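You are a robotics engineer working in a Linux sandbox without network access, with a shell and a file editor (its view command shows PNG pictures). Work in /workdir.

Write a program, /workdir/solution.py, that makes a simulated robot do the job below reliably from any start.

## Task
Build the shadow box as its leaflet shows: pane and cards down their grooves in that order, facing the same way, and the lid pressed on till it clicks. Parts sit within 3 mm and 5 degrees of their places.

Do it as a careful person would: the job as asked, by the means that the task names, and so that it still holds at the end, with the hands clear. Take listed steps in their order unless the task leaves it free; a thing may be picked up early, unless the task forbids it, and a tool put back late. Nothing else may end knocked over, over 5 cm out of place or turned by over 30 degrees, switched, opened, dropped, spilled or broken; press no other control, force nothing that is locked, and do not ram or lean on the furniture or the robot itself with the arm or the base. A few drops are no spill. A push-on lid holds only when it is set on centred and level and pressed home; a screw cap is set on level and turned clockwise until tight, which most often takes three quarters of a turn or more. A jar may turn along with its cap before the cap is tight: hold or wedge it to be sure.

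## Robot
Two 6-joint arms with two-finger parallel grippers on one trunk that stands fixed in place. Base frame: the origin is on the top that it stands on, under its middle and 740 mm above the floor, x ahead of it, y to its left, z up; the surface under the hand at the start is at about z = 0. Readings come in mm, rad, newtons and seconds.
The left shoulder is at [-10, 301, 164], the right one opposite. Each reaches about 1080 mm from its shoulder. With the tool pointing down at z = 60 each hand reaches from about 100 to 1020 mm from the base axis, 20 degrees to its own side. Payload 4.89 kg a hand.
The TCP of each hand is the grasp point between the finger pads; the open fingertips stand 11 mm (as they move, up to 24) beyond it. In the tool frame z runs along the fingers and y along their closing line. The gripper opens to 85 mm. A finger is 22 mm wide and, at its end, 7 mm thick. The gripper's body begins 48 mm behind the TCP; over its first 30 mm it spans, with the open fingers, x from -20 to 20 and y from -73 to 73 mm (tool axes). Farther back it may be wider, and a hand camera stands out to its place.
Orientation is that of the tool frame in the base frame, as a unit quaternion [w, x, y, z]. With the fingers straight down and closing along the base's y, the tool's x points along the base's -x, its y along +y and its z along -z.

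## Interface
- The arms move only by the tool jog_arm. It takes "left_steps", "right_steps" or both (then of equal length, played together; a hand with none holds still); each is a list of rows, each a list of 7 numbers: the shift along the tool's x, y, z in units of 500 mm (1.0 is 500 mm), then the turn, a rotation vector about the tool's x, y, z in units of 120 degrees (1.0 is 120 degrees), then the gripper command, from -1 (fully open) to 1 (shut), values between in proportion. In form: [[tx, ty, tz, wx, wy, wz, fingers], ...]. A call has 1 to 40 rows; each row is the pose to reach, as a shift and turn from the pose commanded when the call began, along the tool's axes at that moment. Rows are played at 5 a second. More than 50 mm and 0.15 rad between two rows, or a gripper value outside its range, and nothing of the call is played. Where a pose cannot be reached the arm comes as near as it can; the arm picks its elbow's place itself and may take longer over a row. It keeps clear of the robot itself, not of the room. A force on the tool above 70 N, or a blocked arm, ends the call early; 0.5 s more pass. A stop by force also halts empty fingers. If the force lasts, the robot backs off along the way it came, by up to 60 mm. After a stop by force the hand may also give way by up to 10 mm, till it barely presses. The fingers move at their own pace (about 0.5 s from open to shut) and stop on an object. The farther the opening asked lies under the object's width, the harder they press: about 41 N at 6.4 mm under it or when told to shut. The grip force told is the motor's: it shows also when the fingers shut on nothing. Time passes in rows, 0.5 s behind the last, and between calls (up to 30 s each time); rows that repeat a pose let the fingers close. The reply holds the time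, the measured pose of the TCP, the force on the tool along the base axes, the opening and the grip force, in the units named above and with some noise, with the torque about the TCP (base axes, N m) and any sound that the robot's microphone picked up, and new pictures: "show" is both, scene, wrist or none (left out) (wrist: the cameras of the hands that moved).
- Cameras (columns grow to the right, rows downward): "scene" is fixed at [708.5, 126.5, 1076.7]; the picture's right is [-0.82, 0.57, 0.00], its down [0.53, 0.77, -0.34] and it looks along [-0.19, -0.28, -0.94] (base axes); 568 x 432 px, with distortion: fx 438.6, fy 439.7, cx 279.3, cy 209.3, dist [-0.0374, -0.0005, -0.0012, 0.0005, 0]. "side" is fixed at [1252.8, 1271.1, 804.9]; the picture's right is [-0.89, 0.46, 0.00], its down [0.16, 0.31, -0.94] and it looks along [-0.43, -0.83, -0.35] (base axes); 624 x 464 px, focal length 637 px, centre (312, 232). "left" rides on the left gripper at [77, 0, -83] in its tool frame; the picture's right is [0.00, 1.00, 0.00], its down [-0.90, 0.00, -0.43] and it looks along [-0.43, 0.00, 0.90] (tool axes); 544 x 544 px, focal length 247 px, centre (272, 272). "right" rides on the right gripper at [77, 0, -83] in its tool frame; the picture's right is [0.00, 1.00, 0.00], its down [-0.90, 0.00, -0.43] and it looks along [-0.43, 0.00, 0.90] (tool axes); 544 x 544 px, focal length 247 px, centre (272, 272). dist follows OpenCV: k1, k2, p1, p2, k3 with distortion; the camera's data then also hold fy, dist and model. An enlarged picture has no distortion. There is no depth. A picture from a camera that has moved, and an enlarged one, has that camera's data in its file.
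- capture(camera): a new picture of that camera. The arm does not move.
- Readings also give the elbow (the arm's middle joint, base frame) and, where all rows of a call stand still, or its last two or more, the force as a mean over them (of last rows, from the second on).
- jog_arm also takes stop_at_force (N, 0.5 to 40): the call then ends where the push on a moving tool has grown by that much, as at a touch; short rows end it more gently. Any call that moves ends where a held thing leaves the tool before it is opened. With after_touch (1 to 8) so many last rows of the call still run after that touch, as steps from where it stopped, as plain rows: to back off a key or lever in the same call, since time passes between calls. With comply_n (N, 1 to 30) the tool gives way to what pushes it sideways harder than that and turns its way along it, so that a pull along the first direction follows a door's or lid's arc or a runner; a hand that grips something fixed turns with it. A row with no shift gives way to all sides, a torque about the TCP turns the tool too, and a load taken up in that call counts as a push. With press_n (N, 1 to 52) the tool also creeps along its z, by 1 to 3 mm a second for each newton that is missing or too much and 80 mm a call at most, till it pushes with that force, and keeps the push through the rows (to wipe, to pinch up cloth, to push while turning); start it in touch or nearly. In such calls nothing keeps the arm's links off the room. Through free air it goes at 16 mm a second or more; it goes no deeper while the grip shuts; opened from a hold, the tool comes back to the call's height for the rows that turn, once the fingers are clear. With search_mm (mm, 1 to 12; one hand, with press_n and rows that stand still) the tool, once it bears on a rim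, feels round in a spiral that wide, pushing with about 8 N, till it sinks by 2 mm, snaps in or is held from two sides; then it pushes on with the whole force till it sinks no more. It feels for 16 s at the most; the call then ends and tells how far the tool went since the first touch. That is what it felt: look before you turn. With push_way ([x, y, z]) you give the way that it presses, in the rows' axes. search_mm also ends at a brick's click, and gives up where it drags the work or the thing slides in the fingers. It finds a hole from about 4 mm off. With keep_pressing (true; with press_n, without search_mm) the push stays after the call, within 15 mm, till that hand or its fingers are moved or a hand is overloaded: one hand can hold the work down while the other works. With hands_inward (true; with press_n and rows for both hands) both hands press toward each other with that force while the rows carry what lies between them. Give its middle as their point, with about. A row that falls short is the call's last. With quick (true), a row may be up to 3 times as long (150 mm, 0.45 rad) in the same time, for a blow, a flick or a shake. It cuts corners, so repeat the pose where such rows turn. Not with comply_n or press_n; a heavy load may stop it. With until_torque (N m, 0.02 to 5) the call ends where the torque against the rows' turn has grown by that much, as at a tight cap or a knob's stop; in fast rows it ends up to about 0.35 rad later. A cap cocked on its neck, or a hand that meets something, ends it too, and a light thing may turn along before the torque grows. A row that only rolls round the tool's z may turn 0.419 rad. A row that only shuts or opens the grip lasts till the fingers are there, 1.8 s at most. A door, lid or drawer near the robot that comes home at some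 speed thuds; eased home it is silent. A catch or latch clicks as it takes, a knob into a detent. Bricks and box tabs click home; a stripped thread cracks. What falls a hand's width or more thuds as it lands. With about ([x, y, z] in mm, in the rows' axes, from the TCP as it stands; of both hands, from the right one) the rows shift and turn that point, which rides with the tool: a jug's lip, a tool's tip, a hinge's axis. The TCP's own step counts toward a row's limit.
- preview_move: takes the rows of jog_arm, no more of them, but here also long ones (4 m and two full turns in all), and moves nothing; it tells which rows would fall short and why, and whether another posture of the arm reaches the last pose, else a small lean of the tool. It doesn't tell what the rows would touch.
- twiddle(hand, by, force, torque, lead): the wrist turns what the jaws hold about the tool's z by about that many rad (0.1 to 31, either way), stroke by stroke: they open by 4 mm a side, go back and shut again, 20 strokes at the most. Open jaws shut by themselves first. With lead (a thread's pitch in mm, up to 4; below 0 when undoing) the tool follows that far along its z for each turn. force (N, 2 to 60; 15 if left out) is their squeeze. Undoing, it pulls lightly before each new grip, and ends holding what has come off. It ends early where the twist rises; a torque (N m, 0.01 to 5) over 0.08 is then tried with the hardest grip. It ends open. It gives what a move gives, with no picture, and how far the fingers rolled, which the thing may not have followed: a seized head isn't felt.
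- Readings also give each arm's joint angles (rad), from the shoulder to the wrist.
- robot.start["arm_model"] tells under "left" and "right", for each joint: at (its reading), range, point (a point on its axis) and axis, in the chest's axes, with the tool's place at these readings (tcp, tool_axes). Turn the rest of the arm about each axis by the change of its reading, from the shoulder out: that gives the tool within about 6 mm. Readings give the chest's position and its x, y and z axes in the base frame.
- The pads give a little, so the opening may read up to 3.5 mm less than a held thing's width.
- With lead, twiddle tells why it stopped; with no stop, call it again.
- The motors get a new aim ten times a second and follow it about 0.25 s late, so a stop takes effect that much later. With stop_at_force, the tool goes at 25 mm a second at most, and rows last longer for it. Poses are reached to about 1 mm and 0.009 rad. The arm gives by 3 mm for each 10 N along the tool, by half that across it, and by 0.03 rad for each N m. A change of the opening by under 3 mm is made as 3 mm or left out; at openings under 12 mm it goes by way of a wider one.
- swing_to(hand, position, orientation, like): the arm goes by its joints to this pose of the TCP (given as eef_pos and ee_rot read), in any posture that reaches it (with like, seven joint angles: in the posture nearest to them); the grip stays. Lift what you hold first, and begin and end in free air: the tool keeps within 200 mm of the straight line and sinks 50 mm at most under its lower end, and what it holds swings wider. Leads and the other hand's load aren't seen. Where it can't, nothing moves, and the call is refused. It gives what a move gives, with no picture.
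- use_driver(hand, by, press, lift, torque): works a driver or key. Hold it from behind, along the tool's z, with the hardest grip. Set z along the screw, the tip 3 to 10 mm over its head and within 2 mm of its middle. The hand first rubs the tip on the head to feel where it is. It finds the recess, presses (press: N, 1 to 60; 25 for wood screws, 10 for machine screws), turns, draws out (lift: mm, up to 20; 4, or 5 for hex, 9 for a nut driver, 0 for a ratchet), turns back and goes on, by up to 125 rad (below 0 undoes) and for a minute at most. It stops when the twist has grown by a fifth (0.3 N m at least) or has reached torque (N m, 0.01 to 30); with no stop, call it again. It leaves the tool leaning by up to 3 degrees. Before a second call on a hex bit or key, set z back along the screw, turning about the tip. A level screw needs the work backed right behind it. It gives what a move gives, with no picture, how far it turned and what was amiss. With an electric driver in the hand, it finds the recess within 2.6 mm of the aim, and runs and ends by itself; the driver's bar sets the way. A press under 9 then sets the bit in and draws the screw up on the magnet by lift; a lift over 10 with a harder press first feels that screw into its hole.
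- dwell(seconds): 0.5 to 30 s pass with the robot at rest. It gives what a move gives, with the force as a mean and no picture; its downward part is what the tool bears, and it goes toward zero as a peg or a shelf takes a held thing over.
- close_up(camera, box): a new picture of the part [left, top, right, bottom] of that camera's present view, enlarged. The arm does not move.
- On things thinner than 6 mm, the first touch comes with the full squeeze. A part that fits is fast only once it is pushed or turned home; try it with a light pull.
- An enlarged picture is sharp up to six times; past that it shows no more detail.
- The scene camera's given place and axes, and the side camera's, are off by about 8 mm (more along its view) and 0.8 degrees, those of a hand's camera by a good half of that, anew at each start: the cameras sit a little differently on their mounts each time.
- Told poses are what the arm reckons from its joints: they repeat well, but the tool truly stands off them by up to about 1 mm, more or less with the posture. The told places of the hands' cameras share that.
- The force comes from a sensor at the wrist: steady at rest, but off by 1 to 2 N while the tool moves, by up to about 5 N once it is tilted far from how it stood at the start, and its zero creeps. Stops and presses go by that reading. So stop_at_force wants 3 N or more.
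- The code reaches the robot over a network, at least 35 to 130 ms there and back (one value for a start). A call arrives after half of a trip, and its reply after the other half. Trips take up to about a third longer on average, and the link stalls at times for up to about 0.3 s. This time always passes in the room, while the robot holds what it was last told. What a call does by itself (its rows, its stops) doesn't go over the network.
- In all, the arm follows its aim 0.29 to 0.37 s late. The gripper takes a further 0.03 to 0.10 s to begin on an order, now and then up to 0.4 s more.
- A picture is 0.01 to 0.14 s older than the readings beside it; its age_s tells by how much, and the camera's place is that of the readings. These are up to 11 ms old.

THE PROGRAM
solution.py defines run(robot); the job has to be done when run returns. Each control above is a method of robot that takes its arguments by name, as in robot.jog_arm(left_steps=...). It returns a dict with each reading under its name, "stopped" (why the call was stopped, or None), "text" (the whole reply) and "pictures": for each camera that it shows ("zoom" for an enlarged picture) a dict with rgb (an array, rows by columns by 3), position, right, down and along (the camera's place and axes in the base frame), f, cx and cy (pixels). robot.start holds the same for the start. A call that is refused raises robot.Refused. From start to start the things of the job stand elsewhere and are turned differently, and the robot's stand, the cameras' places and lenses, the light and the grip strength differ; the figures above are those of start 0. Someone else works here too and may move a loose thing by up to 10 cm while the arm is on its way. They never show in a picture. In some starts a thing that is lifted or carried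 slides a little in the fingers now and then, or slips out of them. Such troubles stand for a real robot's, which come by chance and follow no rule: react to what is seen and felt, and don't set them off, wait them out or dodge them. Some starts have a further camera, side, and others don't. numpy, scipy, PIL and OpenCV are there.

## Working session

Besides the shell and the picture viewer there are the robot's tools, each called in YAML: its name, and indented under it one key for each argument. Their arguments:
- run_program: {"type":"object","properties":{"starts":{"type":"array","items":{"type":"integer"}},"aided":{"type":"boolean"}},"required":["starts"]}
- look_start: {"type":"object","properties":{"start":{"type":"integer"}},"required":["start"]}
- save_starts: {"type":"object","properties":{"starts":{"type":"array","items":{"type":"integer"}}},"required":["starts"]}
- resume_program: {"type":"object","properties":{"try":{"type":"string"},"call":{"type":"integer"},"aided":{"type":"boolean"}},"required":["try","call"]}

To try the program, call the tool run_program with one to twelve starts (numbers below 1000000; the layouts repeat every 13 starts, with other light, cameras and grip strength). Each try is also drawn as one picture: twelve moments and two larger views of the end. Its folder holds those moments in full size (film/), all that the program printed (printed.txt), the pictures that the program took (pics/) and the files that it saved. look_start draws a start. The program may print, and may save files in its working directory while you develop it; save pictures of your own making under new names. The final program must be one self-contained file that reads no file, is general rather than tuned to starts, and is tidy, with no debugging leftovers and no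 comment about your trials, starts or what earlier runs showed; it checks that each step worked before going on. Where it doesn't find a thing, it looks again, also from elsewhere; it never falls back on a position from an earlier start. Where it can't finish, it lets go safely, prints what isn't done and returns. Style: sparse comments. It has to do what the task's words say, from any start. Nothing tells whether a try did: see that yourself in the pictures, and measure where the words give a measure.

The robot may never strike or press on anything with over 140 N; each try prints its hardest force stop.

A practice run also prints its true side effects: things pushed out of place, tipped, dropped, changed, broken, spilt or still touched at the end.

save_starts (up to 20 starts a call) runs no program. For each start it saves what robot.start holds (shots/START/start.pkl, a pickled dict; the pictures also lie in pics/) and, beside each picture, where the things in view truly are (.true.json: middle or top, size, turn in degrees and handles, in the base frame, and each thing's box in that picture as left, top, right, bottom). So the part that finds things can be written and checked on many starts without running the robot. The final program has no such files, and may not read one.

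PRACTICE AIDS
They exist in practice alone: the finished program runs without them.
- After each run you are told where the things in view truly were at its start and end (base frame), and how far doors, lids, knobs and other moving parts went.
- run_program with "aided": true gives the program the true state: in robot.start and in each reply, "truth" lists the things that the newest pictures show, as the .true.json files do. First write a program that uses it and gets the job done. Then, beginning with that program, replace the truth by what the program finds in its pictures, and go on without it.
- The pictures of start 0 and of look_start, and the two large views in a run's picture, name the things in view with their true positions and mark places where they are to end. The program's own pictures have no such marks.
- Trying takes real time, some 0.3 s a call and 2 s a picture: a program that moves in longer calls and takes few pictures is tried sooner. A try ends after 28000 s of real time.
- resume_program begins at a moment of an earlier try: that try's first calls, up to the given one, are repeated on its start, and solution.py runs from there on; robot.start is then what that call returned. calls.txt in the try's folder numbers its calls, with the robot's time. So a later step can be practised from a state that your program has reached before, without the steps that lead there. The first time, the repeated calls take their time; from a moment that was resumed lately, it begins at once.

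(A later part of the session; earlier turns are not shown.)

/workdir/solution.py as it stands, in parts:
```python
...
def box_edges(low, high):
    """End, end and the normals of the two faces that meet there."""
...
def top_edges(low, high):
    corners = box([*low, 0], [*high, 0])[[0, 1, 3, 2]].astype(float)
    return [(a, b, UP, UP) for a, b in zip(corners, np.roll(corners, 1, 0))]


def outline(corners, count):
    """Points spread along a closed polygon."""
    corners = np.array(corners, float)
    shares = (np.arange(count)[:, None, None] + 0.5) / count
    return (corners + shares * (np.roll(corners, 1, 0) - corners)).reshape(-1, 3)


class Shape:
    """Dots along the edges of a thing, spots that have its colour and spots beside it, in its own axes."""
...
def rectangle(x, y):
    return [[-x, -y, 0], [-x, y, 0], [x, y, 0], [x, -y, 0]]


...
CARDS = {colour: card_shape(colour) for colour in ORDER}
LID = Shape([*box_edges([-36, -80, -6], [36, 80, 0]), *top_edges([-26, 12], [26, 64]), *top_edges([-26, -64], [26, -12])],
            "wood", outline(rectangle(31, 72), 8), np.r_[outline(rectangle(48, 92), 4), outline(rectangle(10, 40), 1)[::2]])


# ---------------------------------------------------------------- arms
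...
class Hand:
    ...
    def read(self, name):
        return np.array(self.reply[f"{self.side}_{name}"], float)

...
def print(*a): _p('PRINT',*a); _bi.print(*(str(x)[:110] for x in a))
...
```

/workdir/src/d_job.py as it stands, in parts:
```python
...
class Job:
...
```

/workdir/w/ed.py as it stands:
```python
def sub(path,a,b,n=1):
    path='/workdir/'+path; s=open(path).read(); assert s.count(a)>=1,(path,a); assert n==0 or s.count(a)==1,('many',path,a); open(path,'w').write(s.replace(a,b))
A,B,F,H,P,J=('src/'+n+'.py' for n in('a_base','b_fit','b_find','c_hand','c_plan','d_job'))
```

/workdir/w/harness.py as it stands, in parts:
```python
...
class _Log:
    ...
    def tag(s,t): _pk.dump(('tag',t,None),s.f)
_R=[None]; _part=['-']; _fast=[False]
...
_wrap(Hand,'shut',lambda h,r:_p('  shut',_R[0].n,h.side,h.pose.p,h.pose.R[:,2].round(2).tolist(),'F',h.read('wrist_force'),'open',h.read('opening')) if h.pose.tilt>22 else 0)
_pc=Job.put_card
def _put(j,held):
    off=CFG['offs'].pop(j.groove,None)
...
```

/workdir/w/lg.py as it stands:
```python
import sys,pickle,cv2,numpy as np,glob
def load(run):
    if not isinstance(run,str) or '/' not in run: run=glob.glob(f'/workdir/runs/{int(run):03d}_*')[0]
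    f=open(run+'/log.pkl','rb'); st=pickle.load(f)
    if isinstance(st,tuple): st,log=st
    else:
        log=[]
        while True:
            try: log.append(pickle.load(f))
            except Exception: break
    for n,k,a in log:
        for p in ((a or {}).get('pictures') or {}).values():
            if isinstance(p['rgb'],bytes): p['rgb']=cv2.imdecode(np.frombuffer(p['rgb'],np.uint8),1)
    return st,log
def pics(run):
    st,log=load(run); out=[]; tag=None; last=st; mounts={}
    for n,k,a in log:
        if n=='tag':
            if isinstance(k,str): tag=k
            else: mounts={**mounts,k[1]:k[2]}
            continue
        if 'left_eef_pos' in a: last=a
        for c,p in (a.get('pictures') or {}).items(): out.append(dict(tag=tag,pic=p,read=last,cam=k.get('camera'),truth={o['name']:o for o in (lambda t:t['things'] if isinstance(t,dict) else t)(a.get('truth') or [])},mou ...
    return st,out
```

View /workdir/runs/015_start129/film.png

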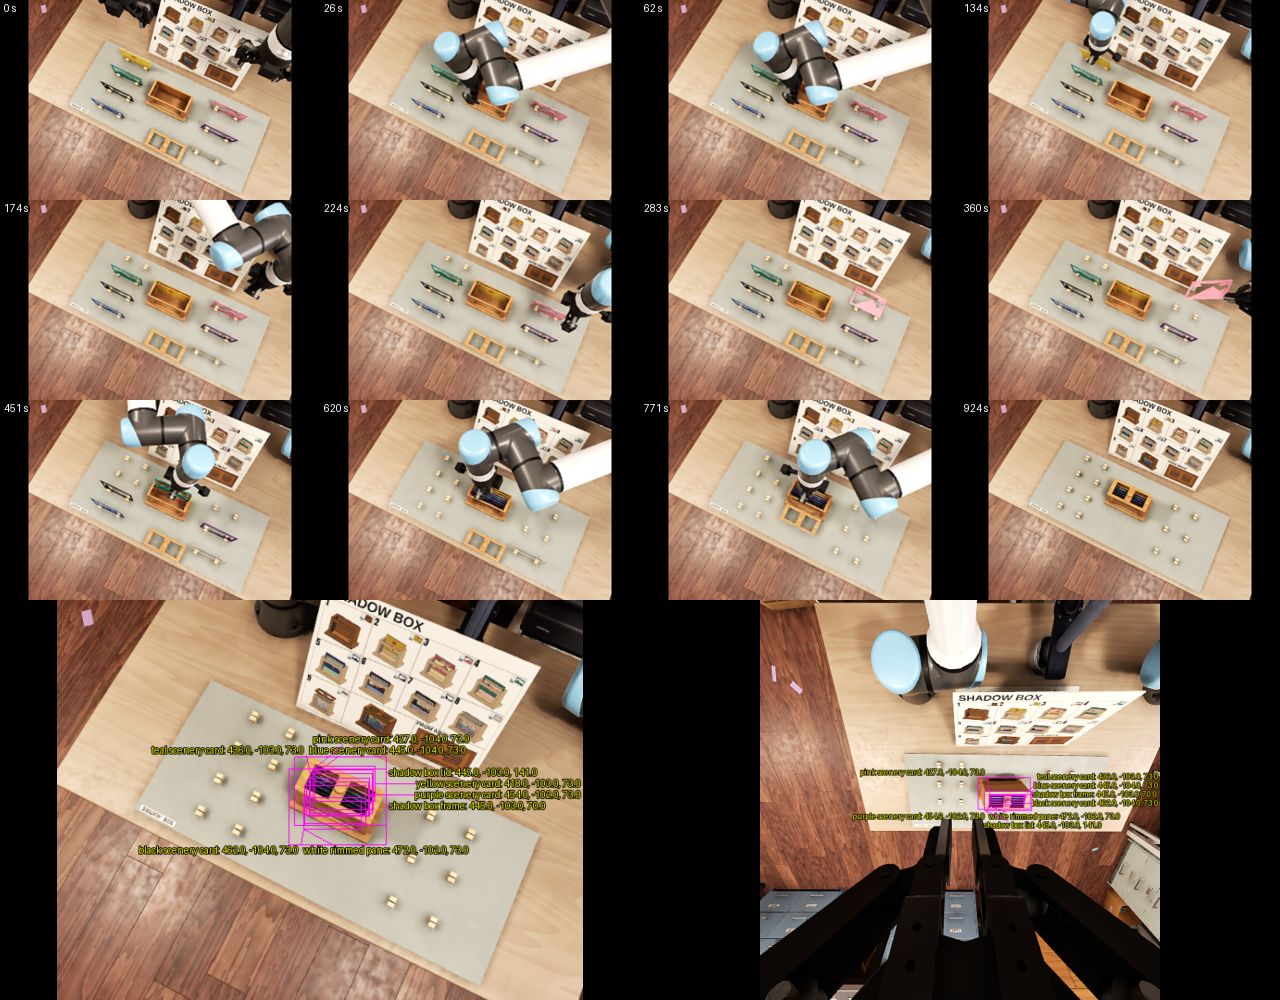

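```bash
cd /workdir && cat mk.py; python3 mk.py final; awk 'length>120{print FILENAME": "FNR": "length}' solution.py; python3 -m pyflakes solution.py 2>&1 | head; python3 - <<'E'
import ast,re
s=open('/workdir/solution.py').read(); t=ast.parse(s)
names=[n.name for n in ast.walk(t) if isinstance(n,(ast.FunctionDef,ast.ClassDef))]+[x.id for n in t.body if isinstance(n,ast.Assign) for tt in n.targets for x in ast.walk(tt) if isinstance(x,ast.Name)]
names+=[a.name for n in t.body if isinstance(n,(ast.Import,ast.ImportFrom)) for a in n.names]
print([n for n in names if len(re.findall(r'\b'+n+r'\b',s))<2])
E
grep -n "#" solution.py
```

```text
import sys,ast,glob
src=''.join(open(f).read() for f in sorted(glob.glob('/workdir/src/*.py')))
if sys.argv[1:]!=['final']: src+=open('/workdir/w/harness.py').read().replace('#CFG#',' '.join(sys.argv[1:]))
ast.parse(src); open('/workdir/solution.py','w').write(src); print(len(src.splitlines()),'lines')
1262 lines
solution.py: 566: 122
solution.py: 567: 124
python3.13: No module named pyflakes
['run', '__call__', '__matmul__', 'numpy']
16:# The leaflet's steps, from the back wall to the window.
18:# Hue, its tolerance and the least saturation.
21:# The outline of each picture on its card: y from the middle, and height over the lower edge.
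38:# The leaflet's drawings: left, top, right, bottom and shade.
116:# ---------------------------------------------------------------- finding things
230:# ---------------------------------------------------------------- pictures
293:            # Overexposed pixels have lost the light's colour cast.
570:# ---------------------------------------------------------------- arms
648:        # The joints come to rest somewhere near their aim, so the readings correct it only in part.
750:# ---------------------------------------------------------------- holds
803:# ---------------------------------------------------------------- the job
805:# Camera places: for the whole board x, y to the hand's side, z and lean; round a point x, y, z, yaw and lean.
840:    # ------------------------------------------------------------ looking
961:    # ------------------------------------------------------------ taking
1122:    # ------------------------------------------------------------ putting
```

```bash
cd /workdir && python3 - <<'E'
import sys; sys.path.insert(0,'w')
from ed import *
sub('mk.py',"for f in sorted(glob.glob('/workdir/src/*.py')))","for f in [f'/workdir/src/{n}.py' for n in ('a_base','b_fit','b_find','c_hand','c_plan','d_job')])")
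sub(B,"""LID = Shape([*box_edges([-36, -80, -6], [36, 80, 0]), *top_edges([-26, 12], [26, 64]), *top_edges([-26, -64], [26, -12])],
            "wood", outline(rectangle(31, 72), 8), np.r_[outline(rectangle(48, 92), 4), outline(rectangle(10, 40), 1)[::2]])
""","""LID = Shape([*box_edges([-36, -80, -6], [36, 80, 0]), *top_edges([-26, 12], [26, 64]),
             *top_edges([-26, -64], [26, -12])], "wood", outline(rectangle(31, 72), 8),
            np.r_[outline(rectangle(48, 92), 4), outline(rectangle(10, 40), 1)[::2]])
""")
E
python3 mk.py final; awk 'length>120{print FILENAME": "FNR": "length}' solution.py; cp solution.py w/final_a.py
```

```text
1263 lines
```

run_program:
  starts: [201,202,203,204,205,206]

```text
start 201: the program ran to its end; ended at 421 s after 162 calls; force stops 0; side effects: none; picture: runs/016_start201/film.png
truly, at the start (base frame, mm): shadow box frame middle [445.0, 0.0, 70.0], turned 90.0 degrees; white rimmed pane middle [571.0, 220.0, 59.0], turned 90.0 degrees; black scenery card middle [501.0, -220.0, 59.0], turned 90.0 degrees; purple scenery card middle [472.0, 220.0, 59.0], turned 90.0 degrees; blue scenery card middle [580.0, -220.0, 59.0], turned 90.0 degrees; teal scenery card middle [420.0, -220.0, 59.0], turned 90.0 degrees; pink scenery card middle [370.0, 220.0, 59.0], turned 90.0 degrees; yellow scenery card middle [341.0, -220.0, 59.0], turned 90.0 degrees; shadow box lid middle [580.0, 0.0, 26.0], turned 90.0 degrees; shadow box leaflet middle [182.0, -14.0, 133.0], turned 87.0 degrees
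truly, at the end (base frame, mm): shadow box frame middle [445.0, -1.0, 70.0], turned 90.0 degrees; white rimmed pane middle [571.0, 219.0, 59.0], turned 90.0 degrees; black scenery card middle [501.0, -238.0, 59.0], turned 90.0 degrees; purple scenery card middle [471.0, 219.0, 59.0], turned 90.0 degrees; blue scenery card middle [579.0, -221.0, 59.0], turned 90.0 degrees; teal scenery card middle [460.0, -233.0, 53.0], turned 90.0 degrees; pink scenery card middle [427.0, -2.0, 73.0], turned 90.0 degrees; yellow scenery card middle [418.0, -1.0, 73.0], turned 90.0 degrees; shadow box lid middle [580.0, -1.0, 26.0], turned 90.0 degrees
teal: the right arm did not get through: stopped in row 10 (right hand): the held thing left the tool; the commanded pose is now the measured one
teal: it could not be passed to the other hand
Not done: teal, blue, purple, black, pane, lid. Stopped because the fingers can't get at a dropped piece where it lies.

start 202: the program ran to its end; ended at 470 s after 214 calls; force stops 0; side effects: none; picture: runs/016_start202/film.png
truly, at the start (base frame, mm): shadow box frame middle [445.0, -50.0, 70.0], turned 90.0 degrees; white rimmed pane middle [573.0, 144.0, 59.0], turned 90.0 degrees; black scenery card middle [502.0, -296.0, 59.0], turned 90.0 degrees; purple scenery card middle [473.0, 144.0, 59.0], turned 90.0 degrees; blue scenery card middle [581.0, -296.0, 59.0], turned 90.0 degrees; teal scenery card middle [421.0, -296.0, 59.0], turned 90.0 degrees; pink scenery card middle [372.0, 144.0, 59.0], turned 90.0 degrees; yellow scenery card middle [342.0, -296.0, 59.0], turned 90.0 degrees; shadow box lid middle [590.0, -45.0, 26.0], turned -58.0 degrees
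truly, at the end (base frame, mm): shadow box frame middle [445.0, -50.0, 70.0], turned 90.0 degrees; white rimmed pane middle [472.0, -49.0, 73.0], turned 90.0 degrees; black scenery card middle [463.0, -51.0, 73.0], turned 90.0 degrees; purple scenery card middle [455.0, -51.0, 73.0], turned 90.0 degrees; blue scenery card middle [445.0, -50.0, 73.0], turned 90.0 degrees; teal scenery card middle [437.0, -50.0, 73.0], turned 90.0 degrees; pink scenery card middle [428.0, -51.0, 73.0], turned 90.0 degrees; yellow scenery card middle [418.0, -51.0, 73.0], turned 90.0 degrees; shadow box lid middle [445.0, -50.0, 141.0], turned -90.0 degrees

start 203: the program ran to its end; ended at 529 s after 233 calls; force stops 0; side effects: none; picture: runs/016_start203/film.png
truly, at the start (base frame, mm): shadow box frame middle [445.0, 50.0, 70.0], turned 90.0 degrees; white rimmed pane middle [585.0, 287.0, 59.0], turned 90.0 degrees; black scenery card middle [515.0, -153.0, 59.0], turned 90.0 degrees; purple scenery card middle [485.0, 287.0, 59.0], turned 90.0 degrees; blue scenery card middle [594.0, -153.0, 59.0], turned 90.0 degrees; teal scenery card middle [434.0, -153.0, 59.0], turned 90.0 degrees; pink scenery card middle [384.0, 287.0, 59.0], turned 90.0 degrees; yellow scenery card middle [355.0, -153.0, 59.0], turned 90.0 degrees; shadow box lid middle [591.0, 23.0, 26.0], turned 87.0 degrees
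truly, at the end (base frame, mm): shadow box frame middle [373.0, 116.0, 70.0], turned 90.0 degrees; white rimmed pane middle [399.0, 115.0, 73.0], turned 90.0 degrees; black scenery card middle [391.0, 116.0, 73.0], turned 90.0 degrees; purple scenery card middle [382.0, 117.0, 73.0], turned 90.0 degrees; blue scenery card middle [373.0, 117.0, 73.0], turned 90.0 degrees; teal scenery card middle [364.0, 116.0, 73.0], turned 90.0 degrees; pink scenery card middle [355.0, 117.0, 73.0], turned 90.0 degrees; yellow scenery card middle [345.0, 116.0, 73.0], turned 90.0 degrees; shadow box lid middle [373.0, 116.0, 141.0], turned 90.0 degrees

start 204: the program ran to its end; ended at 450 s after 208 calls; force stops 0; side effects: none; picture: runs/016_start204/film.png
truly, at the start (base frame, mm): shadow box frame middle [445.0, 0.0, 70.0], turned 90.0 degrees; white rimmed pane middle [577.0, 206.0, 59.0], turned 90.0 degrees; black scenery card middle [510.0, -234.0, 59.0], turned 90.0 degrees; purple scenery card middle [477.0, 205.0, 59.0], turned 90.0 degrees; blue scenery card middle [589.0, -234.0, 59.0], turned 90.0 degrees; teal scenery card middle [429.0, -235.0, 59.0], turned 90.0 degrees; pink scenery card middle [376.0, 205.0, 59.0], turned 90.0 degrees; yellow scenery card middle [350.0, -236.0, 59.0], turned 90.0 degrees; shadow box lid middle [587.0, -14.0, 26.0], turned 90.0 degrees
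truly, at the end (base frame, mm): shadow box frame middle [445.0, 0.0, 70.0], turned 90.0 degrees; white rimmed pane middle [471.0, -1.0, 73.0], turned 90.0 degrees; black scenery card middle [462.0, 0.0, 73.0], turned 90.0 degrees; purple scenery card middle [454.0, 0.0, 73.0], turned 90.0 degrees; blue scenery card middle [444.0, 0.0, 73.0], turned 90.0 degrees; teal scenery card middle [435.0, 1.0, 73.0], turned 90.0 degrees; pink scenery card middle [427.0, -1.0, 73.0], turned 90.0 degrees; yellow scenery card middle [417.0, -1.0, 73.0], turned 90.0 degrees; shadow box lid middle [445.0, 0.0, 141.0], turned 90.0 degrees

start 205: the program ran to its end; ended at 761 s after 320 calls; force stops 0; side effects: none; picture: runs/016_start205/film.png
truly, at the start (base frame, mm): shadow box frame middle [445.0, 100.0, 70.0], turned 90.0 degrees; white rimmed pane middle [576.0, 331.0, 59.0], turned 91.0 degrees; black scenery card middle [510.0, -110.0, 59.0], turned 91.0 degrees; purple scenery card middle [476.0, 330.0, 59.0], turned 91.0 degrees; blue scenery card middle [589.0, -109.0, 59.0], turned 91.0 degrees; teal scenery card middle [429.0, -111.0, 59.0], turned 91.0 degrees; pink scenery card middle [374.0, 329.0, 59.0], turned 91.0 degrees; yellow scenery card middle [350.0, -112.0, 59.0], turned 91.0 degrees; shadow box lid middle [587.0, 111.0, 26.0], turned 91.0 degrees
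truly, at the end (base frame, mm): shadow box frame middle [445.0, 100.0, 70.0], turned 90.0 degrees; white rimmed pane middle [472.0, 101.0, 73.0], turned 90.0 degrees; black scenery card middle [463.0, 99.0, 73.0], turned 90.0 degrees; purple scenery card middle [454.0, 99.0, 73.0], turned 90.0 degrees; blue scenery card middle [445.0, 100.0, 73.0], turned 90.0 degrees; teal scenery card middle [436.0, 100.0, 73.0], turned 90.0 degrees; pink scenery card middle [427.0, 101.0, 73.0], turned 90.0 degrees; yellow scenery card middle [418.0, 101.0, 73.0], turned 90.0 degrees; shadow box lid middle [445.0, 100.0, 141.0], turned 90.0 degrees
teal: the left arm did not get through: stopped in row 7 (left hand): the held thing left the tool; the commanded pose is now the measured one
blue: the right arm did not get through: stopped in row 10 (right hand): the held thing left the tool; the commanded pose is now the measured one
pane: the left arm did not get through: stopped in row 7 (left hand): the held thing left the tool; the commanded pose is now the measured one

start 206: the program ran to its end; ended at 482 s after 226 calls; force stops 0; side effects: none; picture: runs/016_start206/film.png
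truly, at the start (base frame, mm): shadow box frame middle [445.0, 50.0, 70.0], turned 90.0 degrees; white rimmed pane middle [577.0, 280.0, 59.0], turned 90.0 degrees; black scenery card middle [506.0, -160.0, 59.0], turned 90.0 degrees; purple scenery card middle [478.0, 280.0, 59.0], turned 90.0 degrees; blue scenery card middle [584.0, -161.0, 59.0], turned 90.0 degrees; teal scenery card middle [424.0, -160.0, 59.0], turned 90.0 degrees; pink scenery card middle [376.0, 280.0, 59.0], turned 90.0 degrees; yellow scenery card middle [346.0, -160.0, 59.0], turned 90.0 degrees; shadow box lid middle [589.0, 92.0, 26.0], turned 98.0 degrees
truly, at the end (base frame, mm): shadow box frame middle [444.0, 50.0, 70.0], turned 90.0 degrees; white rimmed pane middle [470.0, 50.0, 73.0], turned 90.0 degrees; black scenery card middle [461.0, 50.0, 73.0], turned 90.0 degrees; purple scenery card middle [453.0, 50.0, 73.0], turned 90.0 degrees; blue scenery card middle [444.0, 51.0, 73.0], turned 90.0 degrees; teal scenery card middle [435.0, 49.0, 73.0], turned 89.0 degrees; pink scenery card middle [426.0, 49.0, 73.0], turned 90.0 degrees; yellow scenery card middle [417.0, 52.0, 73.0], turned 90.0 degrees; shadow box lid middle [444.0, 50.0, 141.0], turned 90.0 degrees
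```

```bash
cd /workdir; ls runs/016_start201 runs/016_start201/pics | head -90 | tr '\n' ' '; cat runs/016_start201/printed.txt; sed -n '60,165p' runs/016_start201/calls.txt | awk '{printf "%s %s %s; ",$1,$2,$4}'
```

```text
runs/016_start201: calls.txt film film.png pics printed.txt solution.py  runs/016_start201/pics: 000_left.json 000_left.png 000_right.json 000_right.png 000_scene.json 000_scene.png 000_side.json 000_side.png 003_zoom.json 003_zoom.png 005_zoom.json 005_zoom.png 006_zoom.json 006_zoom.png 009_zoom.json 009_zoom.png 011_zoom.json 011_zoom.png 015_zoom.json 015_zoom.png 018_zoom.json 018_zoom.png 023_zoom.json 023_zoom.png 025_zoom.json 025_zoom.png 029_zoom.json 029_zoom.png 032_zoom.json 032_zoom.png 035_zoom.json 035_zoom.png 036_zoom.json 036_zoom.png 037_zoom.json 037_zoom.png 040_zoom.json 040_zoom.png 055_zoom.json 055_zoom.png 065_zoom.json 065_zoom.png 072_zoom.json 072_zoom.png 079_zoom.json 079_zoom.png 089_zoom.json 089_zoom.png 104_zoom.json 104_zoom.png 110_zoom.json 110_zoom.png 129_zoom.json 129_zoom.png 132_zoom.json 132_zoom.png 135_zoom.json 135_zoom.png 137_zoom.json 137_zoom.png 141_zoom.json 141_zoom.png 143_zoom.json 143_zoom.png 158_zoom.json 158_zoom.png 160_zoom.json 160_zoom.png 171_zoom.json 171_zoom.png 175_zoom.json 175_zoom.png 178_zoom.json 178_zoom.png 181_zoom.json 181_zoom.png 183_zoom.json 183_zoom.png 186_zoom.json 186_zoom.png 189_zoom.json teal: the right arm did not get through: stopped in row 10 (right hand): the held thing left the tool; the commanded pose is now the measured one
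teal: it could not be passed to the other hand
Not done: teal, blue, purple, black, pane, lid. Stopped because the fingers can't get at a dropped piece where it lies.
60 154.9 jog_arm; 61 155.0 close_up; 62 157.6 jog_arm; 63 158.8 jog_arm; 64 159.9 jog_arm; 65 161.1 jog_arm; 66 164.3 jog_arm; 67 165.9 jog_arm; 68 167.1 jog_arm; 69 167.2 close_up; 70 169.8 jog_arm; 71 170.9 jog_arm; 72 172.1 jog_arm; 73 173.2 jog_arm; 74 174.3 jog_arm; 75 175.5 jog_arm; 76 176.6 jog_arm; 77 182.4 jog_arm; 78 185.6 jog_arm; 79 187.3 jog_arm; 80 188.8 jog_arm; 81 190.4 jog_arm; 82 190.5 close_up; 83 192.2 jog_arm; 84 197.2 jog_arm; 85 199.4 jog_arm; 86 202.3 jog_arm; 87 202.4 close_up; 88 205.1 jog_arm; 89 207.6 jog_arm; 90 208.7 jog_arm; 91 210.4 jog_arm; 92 212.8 jog_arm; 93 214.0 jog_arm; 94 215.1 jog_arm; 95 216.7 jog_arm; 96 218.2 jog_arm; 97 219.6 jog_arm; 98 221.3 jog_arm; 99 222.8 jog_arm; 100 224.2 jog_arm; 101 229.1 jog_arm; 102 234.1 jog_arm; 103 234.2 close_up; 104 239.2 jog_arm; 105 244.1 jog_arm; 106 244.2 close_up; 107 249.1 jog_arm; 108 249.2 close_up; 109 257.1 jog_arm; 110 257.1 close_up; 111 262.1 jog_arm; 112 267.1 jog_arm; 113 267.1 close_up; 114 272.1 jog_arm; 115 272.2 close_up; 116 282.2 jog_arm; 117 288.8 jog_arm; 118 291.9 jog_arm; 119 294.9 jog_arm; 120 296.0 jog_arm; 121 297.9 jog_arm; 122 304.3 jog_arm; 123 309.2 jog_arm; 124 311.8 jog_arm; 125 314.6 jog_arm; 126 319.7 jog_arm; 127 319.8 close_up; 128 322.0 jog_arm; 129 322.0 close_up; 130 324.5 jog_arm; 131 325.6 jog_arm; 132 327.4 jog_arm; 133 328.9 jog_arm; 134 334.1 jog_arm; 135 335.6 jog_arm; 136 337.2 jog_arm; 137 342.3 jog_arm; 138 347.4 jog_arm; 139 347.4 close_up; 140 352.8 jog_arm; 141 357.8 jog_arm; 142 357.8 close_up; 143 362.8 jog_arm; 144 367.8 jog_arm; 145 367.8 close_up; 146 372.8 jog_arm; 147 372.9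 close_up; 148 381.2 jog_arm; 149 381.3 close_up; 150 386.3 jog_arm; 151 391.2 jog_arm; 152 391.3 close_up; 153 396.3 jog_arm; 154 396.4 close_up; 155 408.9 jog_arm; 156 410.1 jog_arm; 157 411.6 jog_arm; 158 413.2 jog_arm; 159 414.5 jog_arm; 160 416.1 jog_arm; 161 417.6 jog_arm; 162 421.0 jog_arm; 
```

View /workdir/runs/016_start201/film.png

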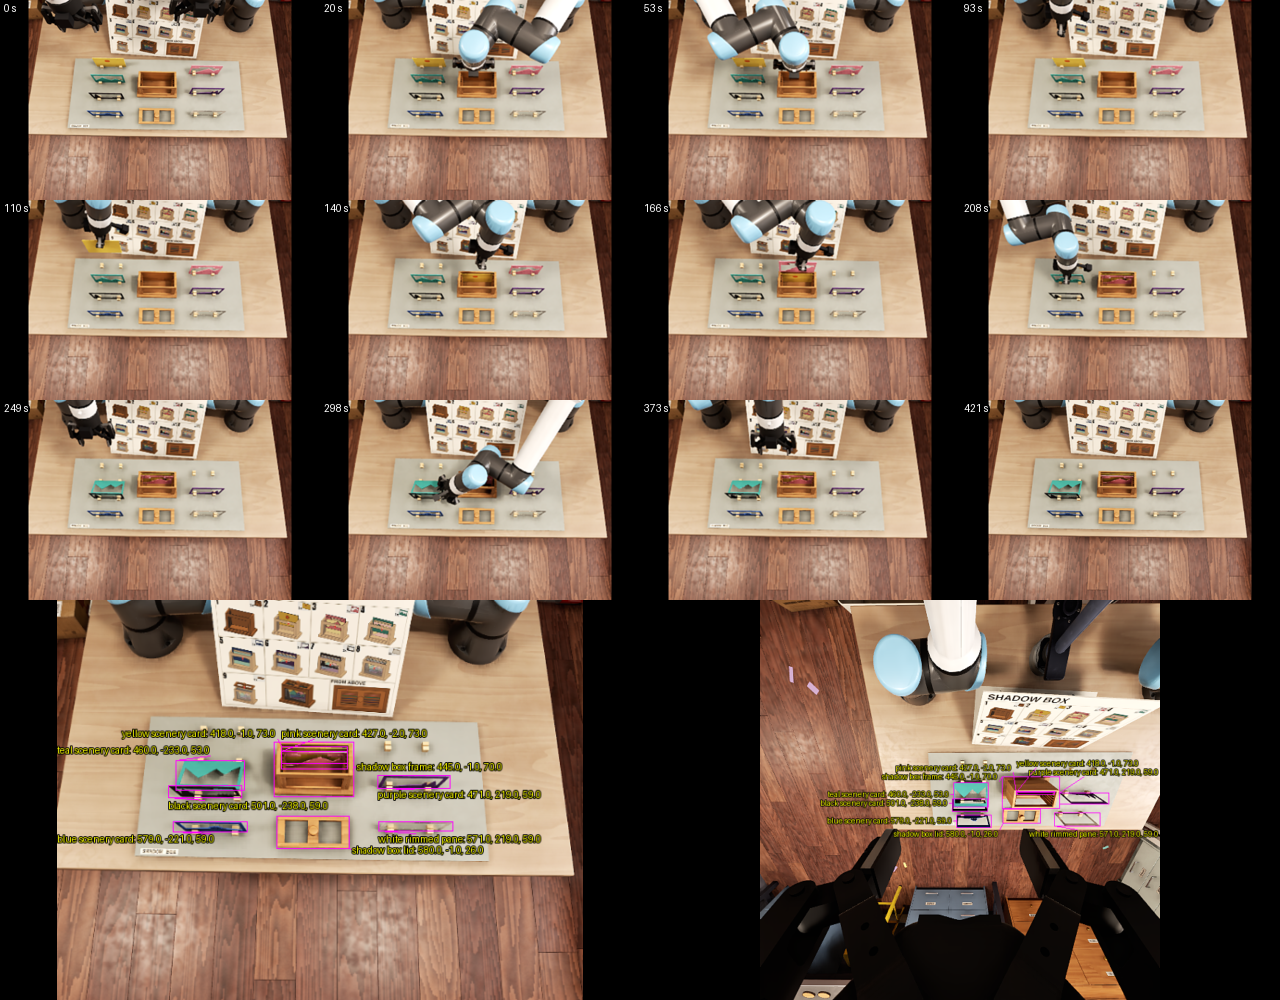

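```bash
cd /workdir && ls runs/016_start201/pics/*.png | xargs -n1 basename | tr '\n' ' '; python3 - <<'E'
import cv2,glob,numpy as np
f=sorted(glob.glob('/workdir/runs/016_start201/pics/*zoom.png'))[-15:]
ims=[]
for x in f:
    i=cv2.resize(cv2.imread(x),(380,380),interpolation=cv2.INTER_AREA); cv2.putText(i,x[-12:],(4,16),0,0.55,(255,0,255),1); ims.append(i)
cv2.imwrite('/workdir/w/m.png',np.vstack([np.hstack(ims[i:i+5]) for i in range(0,15,5)]))
E
ls runs/016_start201/film; cat runs/016_start201/pics/186_zoom.json | head -c 600
```

```text
000_left.png 000_right.png 000_scene.png 000_side.png 003_zoom.png 005_zoom.png 006_zoom.png 009_zoom.png 011_zoom.png 015_zoom.png 018_zoom.png 023_zoom.png 025_zoom.png 029_zoom.png 032_zoom.png 035_zoom.png 036_zoom.png 037_zoom.png 040_zoom.png 055_zoom.png 065_zoom.png 072_zoom.png 079_zoom.png 089_zoom.png 104_zoom.png 110_zoom.png 129_zoom.png 132_zoom.png 135_zoom.png 137_zoom.png 141_zoom.png 143_zoom.png 158_zoom.png 160_zoom.png 171_zoom.png 175_zoom.png 178_zoom.png 181_zoom.png 183_zoom.png 186_zoom.png 189_zoom.png 00_0s.png
01_20s.png
02_53s.png
03_93s.png
04_110s.png
05_140s.png
06_166s.png
07_208s.png
08_249s.png
09_298s.png
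10_373s.png
11_421s.png
{"position": [498.4, -124.2, 360.7], "right": [1.0, 0.0011, -0.0029], "down": [0.0023, -0.903, 0.4295], "along": [-0.0022, -0.4295, -0.903], "f": 712.1, "cx": 388.6, "cy": 331.0, "age_s": 0.042}
```

View /workdir/w/m.png

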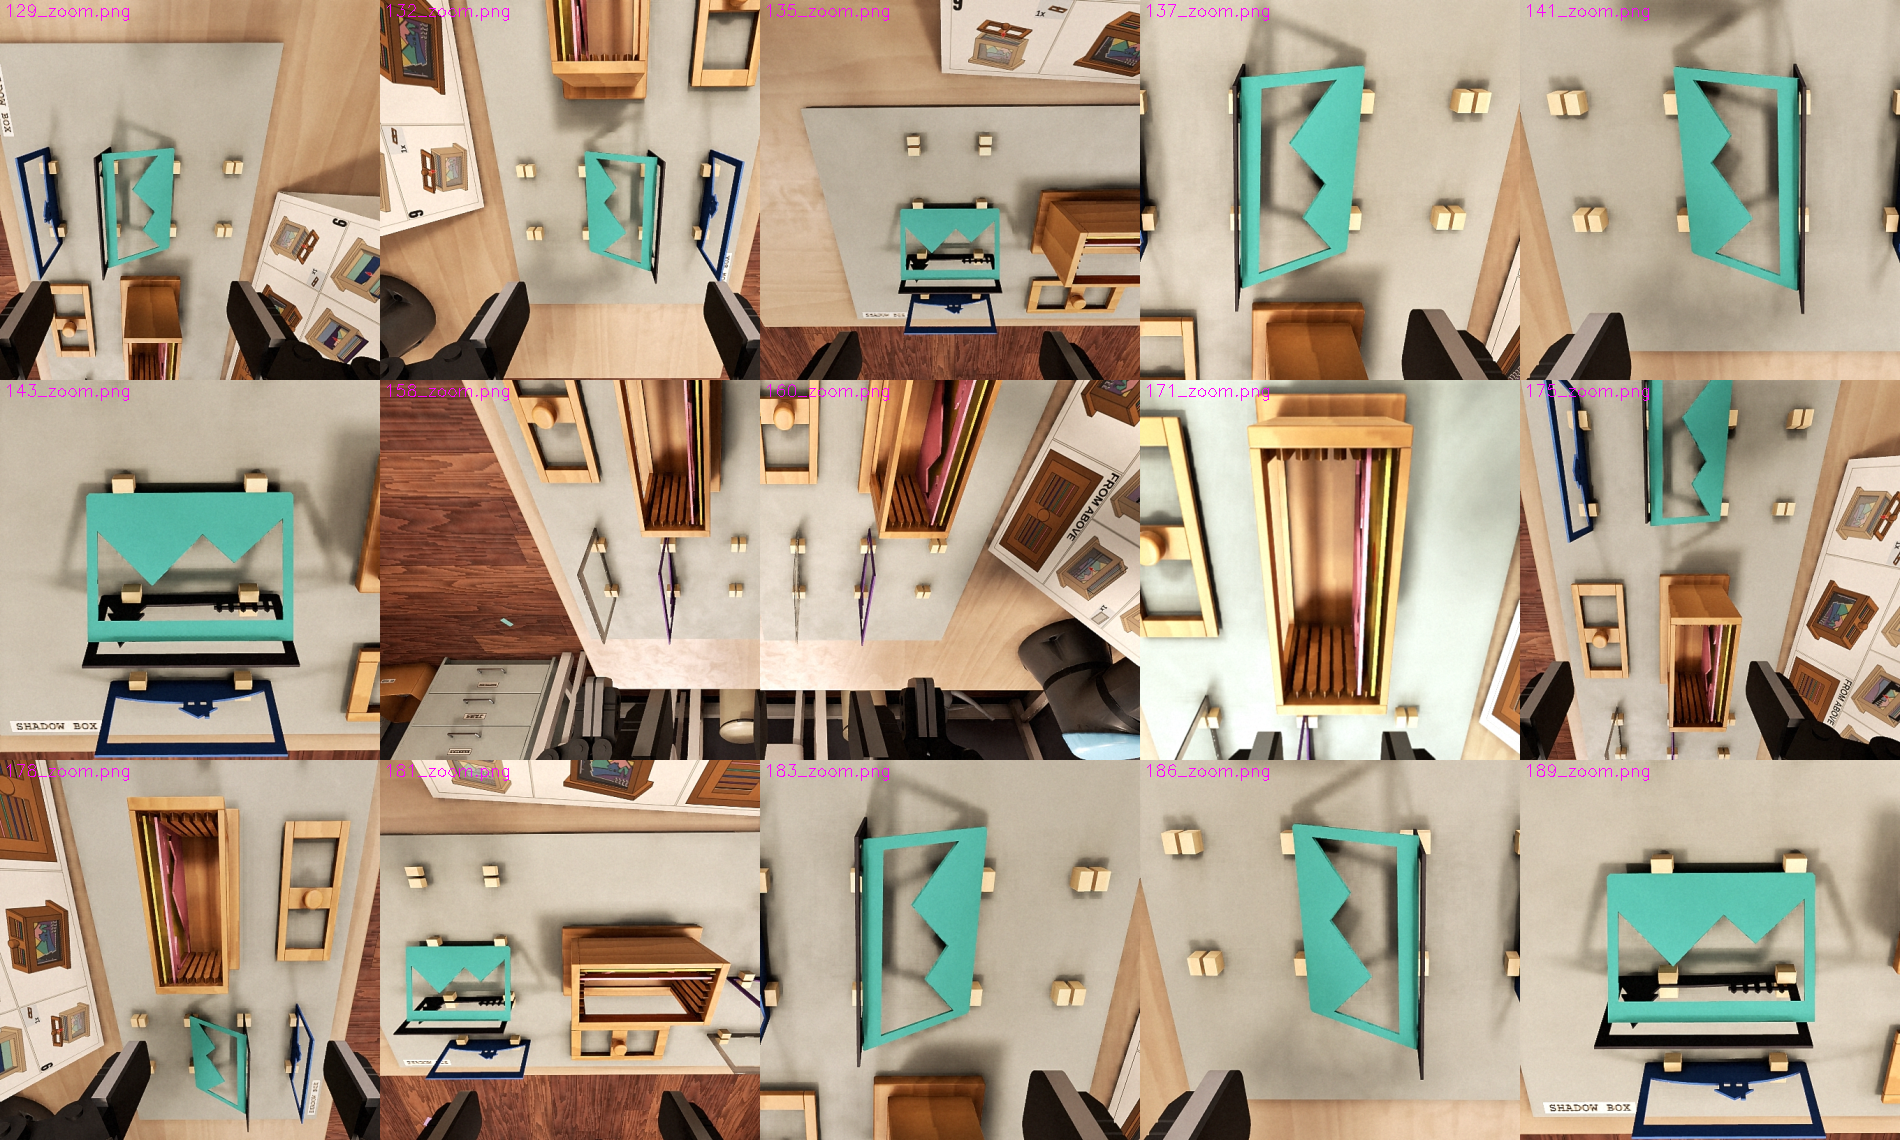

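```bash
cd /workdir && python3 - <<'E'
import sys; sys.path.insert(0,'w')
from ed import *
W='w/harness.py'
sub(W,"""_pc=Job.put_card
""","""_sc=Job.scoop
def _scoop(j,card,things):
    _R[0].tag(('state',dict(card=(card.p,card.R),frame=(j.frame.p,j.frame.R),lid=j.lid and (j.lid.p,j.lid.R),stands={c:s and (s.p,s.R) for c,s in j.stands.items()},groove=j.groove,leaflet=j.leaflet.data),None))
    return _sc(j,card,things)
Job.scoop=_scoop
_pc=Job.put_card
""")
E
grep -n "mounts\[" w/lg.py w/dev.py; python3 mk.py "CFG['last']=2"
```

```text
w/dev.py:40:            else: mounts[k[1]]=k[2]
w/dev.py:46:            h=H[k['camera']]; h.reply=last; h.mount=mounts[h.side]; v=h.view(p); v.call=c; v.name=tag.split()[-1]
1400 lines
```

run_program:
  starts: [201]
  aided: true

```text
start 201: the program ran to its end; ended at 125 s after 52 calls; force stops 0; side effects: none; picture: runs/017_start201/film.png
truly, at the start (base frame, mm): shadow box frame middle [445.0, 0.0, 70.0], turned 90.0 degrees; white rimmed pane middle [571.0, 220.0, 59.0], turned 90.0 degrees; black scenery card middle [501.0, -220.0, 59.0], turned 90.0 degrees; purple scenery card middle [472.0, 220.0, 59.0], turned 90.0 degrees; blue scenery card middle [580.0, -220.0, 59.0], turned 90.0 degrees; teal scenery card middle [420.0, -220.0, 59.0], turned 90.0 degrees; pink scenery card middle [370.0, 220.0, 59.0], turned 90.0 degrees; yellow scenery card middle [341.0, -220.0, 59.0], turned 90.0 degrees; shadow box lid middle [580.0, 0.0, 26.0], turned 90.0 degrees; shadow box leaflet middle [182.0, -14.0, 133.0], turned 87.0 degrees
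truly, at the end (base frame, mm): shadow box frame middle [384.0, 19.0, 70.0], turned 89.0 degrees; white rimmed pane middle [571.0, 220.0, 59.0], turned 90.0 degrees; black scenery card middle [501.0, -220.0, 59.0], turned 90.0 degrees; purple scenery card middle [472.0, 220.0, 59.0], turned 90.0 degrees; blue scenery card middle [580.0, -220.0, 59.0], turned 90.0 degrees; teal scenery card middle [420.0, -220.0, 59.0], turned 90.0 degrees; pink scenery card middle [370.0, 220.0, 59.0], turned 90.0 degrees; yellow scenery card middle [341.0, -220.0, 59.0], turned 90.0 degrees; shadow box lid middle [580.0, 0.0, 26.0], turned 90.0 degrees
Not done: yellow, pink, teal, blue, purple, black, pane, lid. Stopped because the frame could not be measured.
```

```bash
cd /workdir && cut -c1-200 runs/017_start201/log.txt; cat w/lg.py; python3 - <<'E'
import cv2,glob,numpy as np
f=sorted(glob.glob('/workdir/runs/017_start201/pics/*zoom.png'))
ims=[]
for x in f:
    i=cv2.resize(cv2.imread(x),(270,270),interpolation=cv2.INTER_AREA); cv2.putText(i,x[-12:],(4,16),0,0.55,(255,0,255),1); ims.append(i)
while len(ims)%7: ims.append(0*ims[0])
cv2.imwrite('/workdir/w/m.png',np.vstack([np.hstack(ims[i:i+7]) for i in range(0,len(ims),7)]))
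E
```

```text
  5 locate box frame [440.5  -2.2 129.4] -0.1 sure 0.73 err [-4.5 -2.2 -0.6] -0.1 tilt 0
   [moved] 6 shadow box frame [445.0, 0.0, 70.0] [384.0, 19.0, 70.0] 89.0 0
  mount [ -9.  -17.6  14.5] [-4.6  2.5 -0.6] [393.9  22.9 114.3] 0.03 0.43
  18 locate box frame [379.2  17.5 129.8] -0.8 sure 0.68 err [-4.7 -1.5 -0.2] 0.2 tilt 0
  mount [  4.  -51.8  36.7] [-9.9 -0.7  0.3] [383.9  13.8  88.1] -0.73 0.38
  31 locate box frame [379.1  17.4 130.1] -0.8 sure 0.64 err [-4.9 -1.6  0.1] 0.2 tilt 0
  mount [  3.4 -52.   38.7] [-9.6 -0.6  0. ] [384.   13.3  86.7] -0.54 0.35
  44 locate box frame [379.1  17.6 130.2] -0.8 sure 0.64 err [-4.9 -1.4  0.2] 0.2 tilt 0
PRINT Not done: yellow, pink, teal, blue, purple, black, pane, lid. Stopped because the frame could not be measured.
END 52 305 MB
import sys,pickle,cv2,numpy as np,glob
def load(run):
    if not isinstance(run,str) or '/' not in run: run=glob.glob(f'/workdir/runs/{int(run):03d}_*')[0]
    f=open(run+'/log.pkl','rb'); st=pickle.load(f)
    if isinstance(st,tuple): st,log=st
    else:
        log=[]
        while True:
            try: log.append(pickle.load(f))
            except Exception: break
    for n,k,a in log:
        for p in ((a or {}).get('pictures') or {}).values():
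            if isinstance(p['rgb'],bytes): p['rgb']=cv2.imdecode(np.frombuffer(p['rgb'],np.uint8),1)
    return st,log
def pics(run):
    st,log=load(run); out=[]; tag=None; last=st; mounts={}
    for n,k,a in log:
        if n=='tag':
            if isinstance(k,str): tag=k
            else: mounts={**mounts,k[1]:k[2]}
            continue
        if 'left_eef_pos' in a: last=a
        for c,p in (a.get('pictures') or {}).items(): out.append(dict(tag=tag,pic=p,read=last,cam=k.get('camera'),truth={o['name']:o for o in (lambda t:t['things'] if isinstance(t,dict) else t)(a.get('truth') or [])},mounts=mounts))
    return st,out
```

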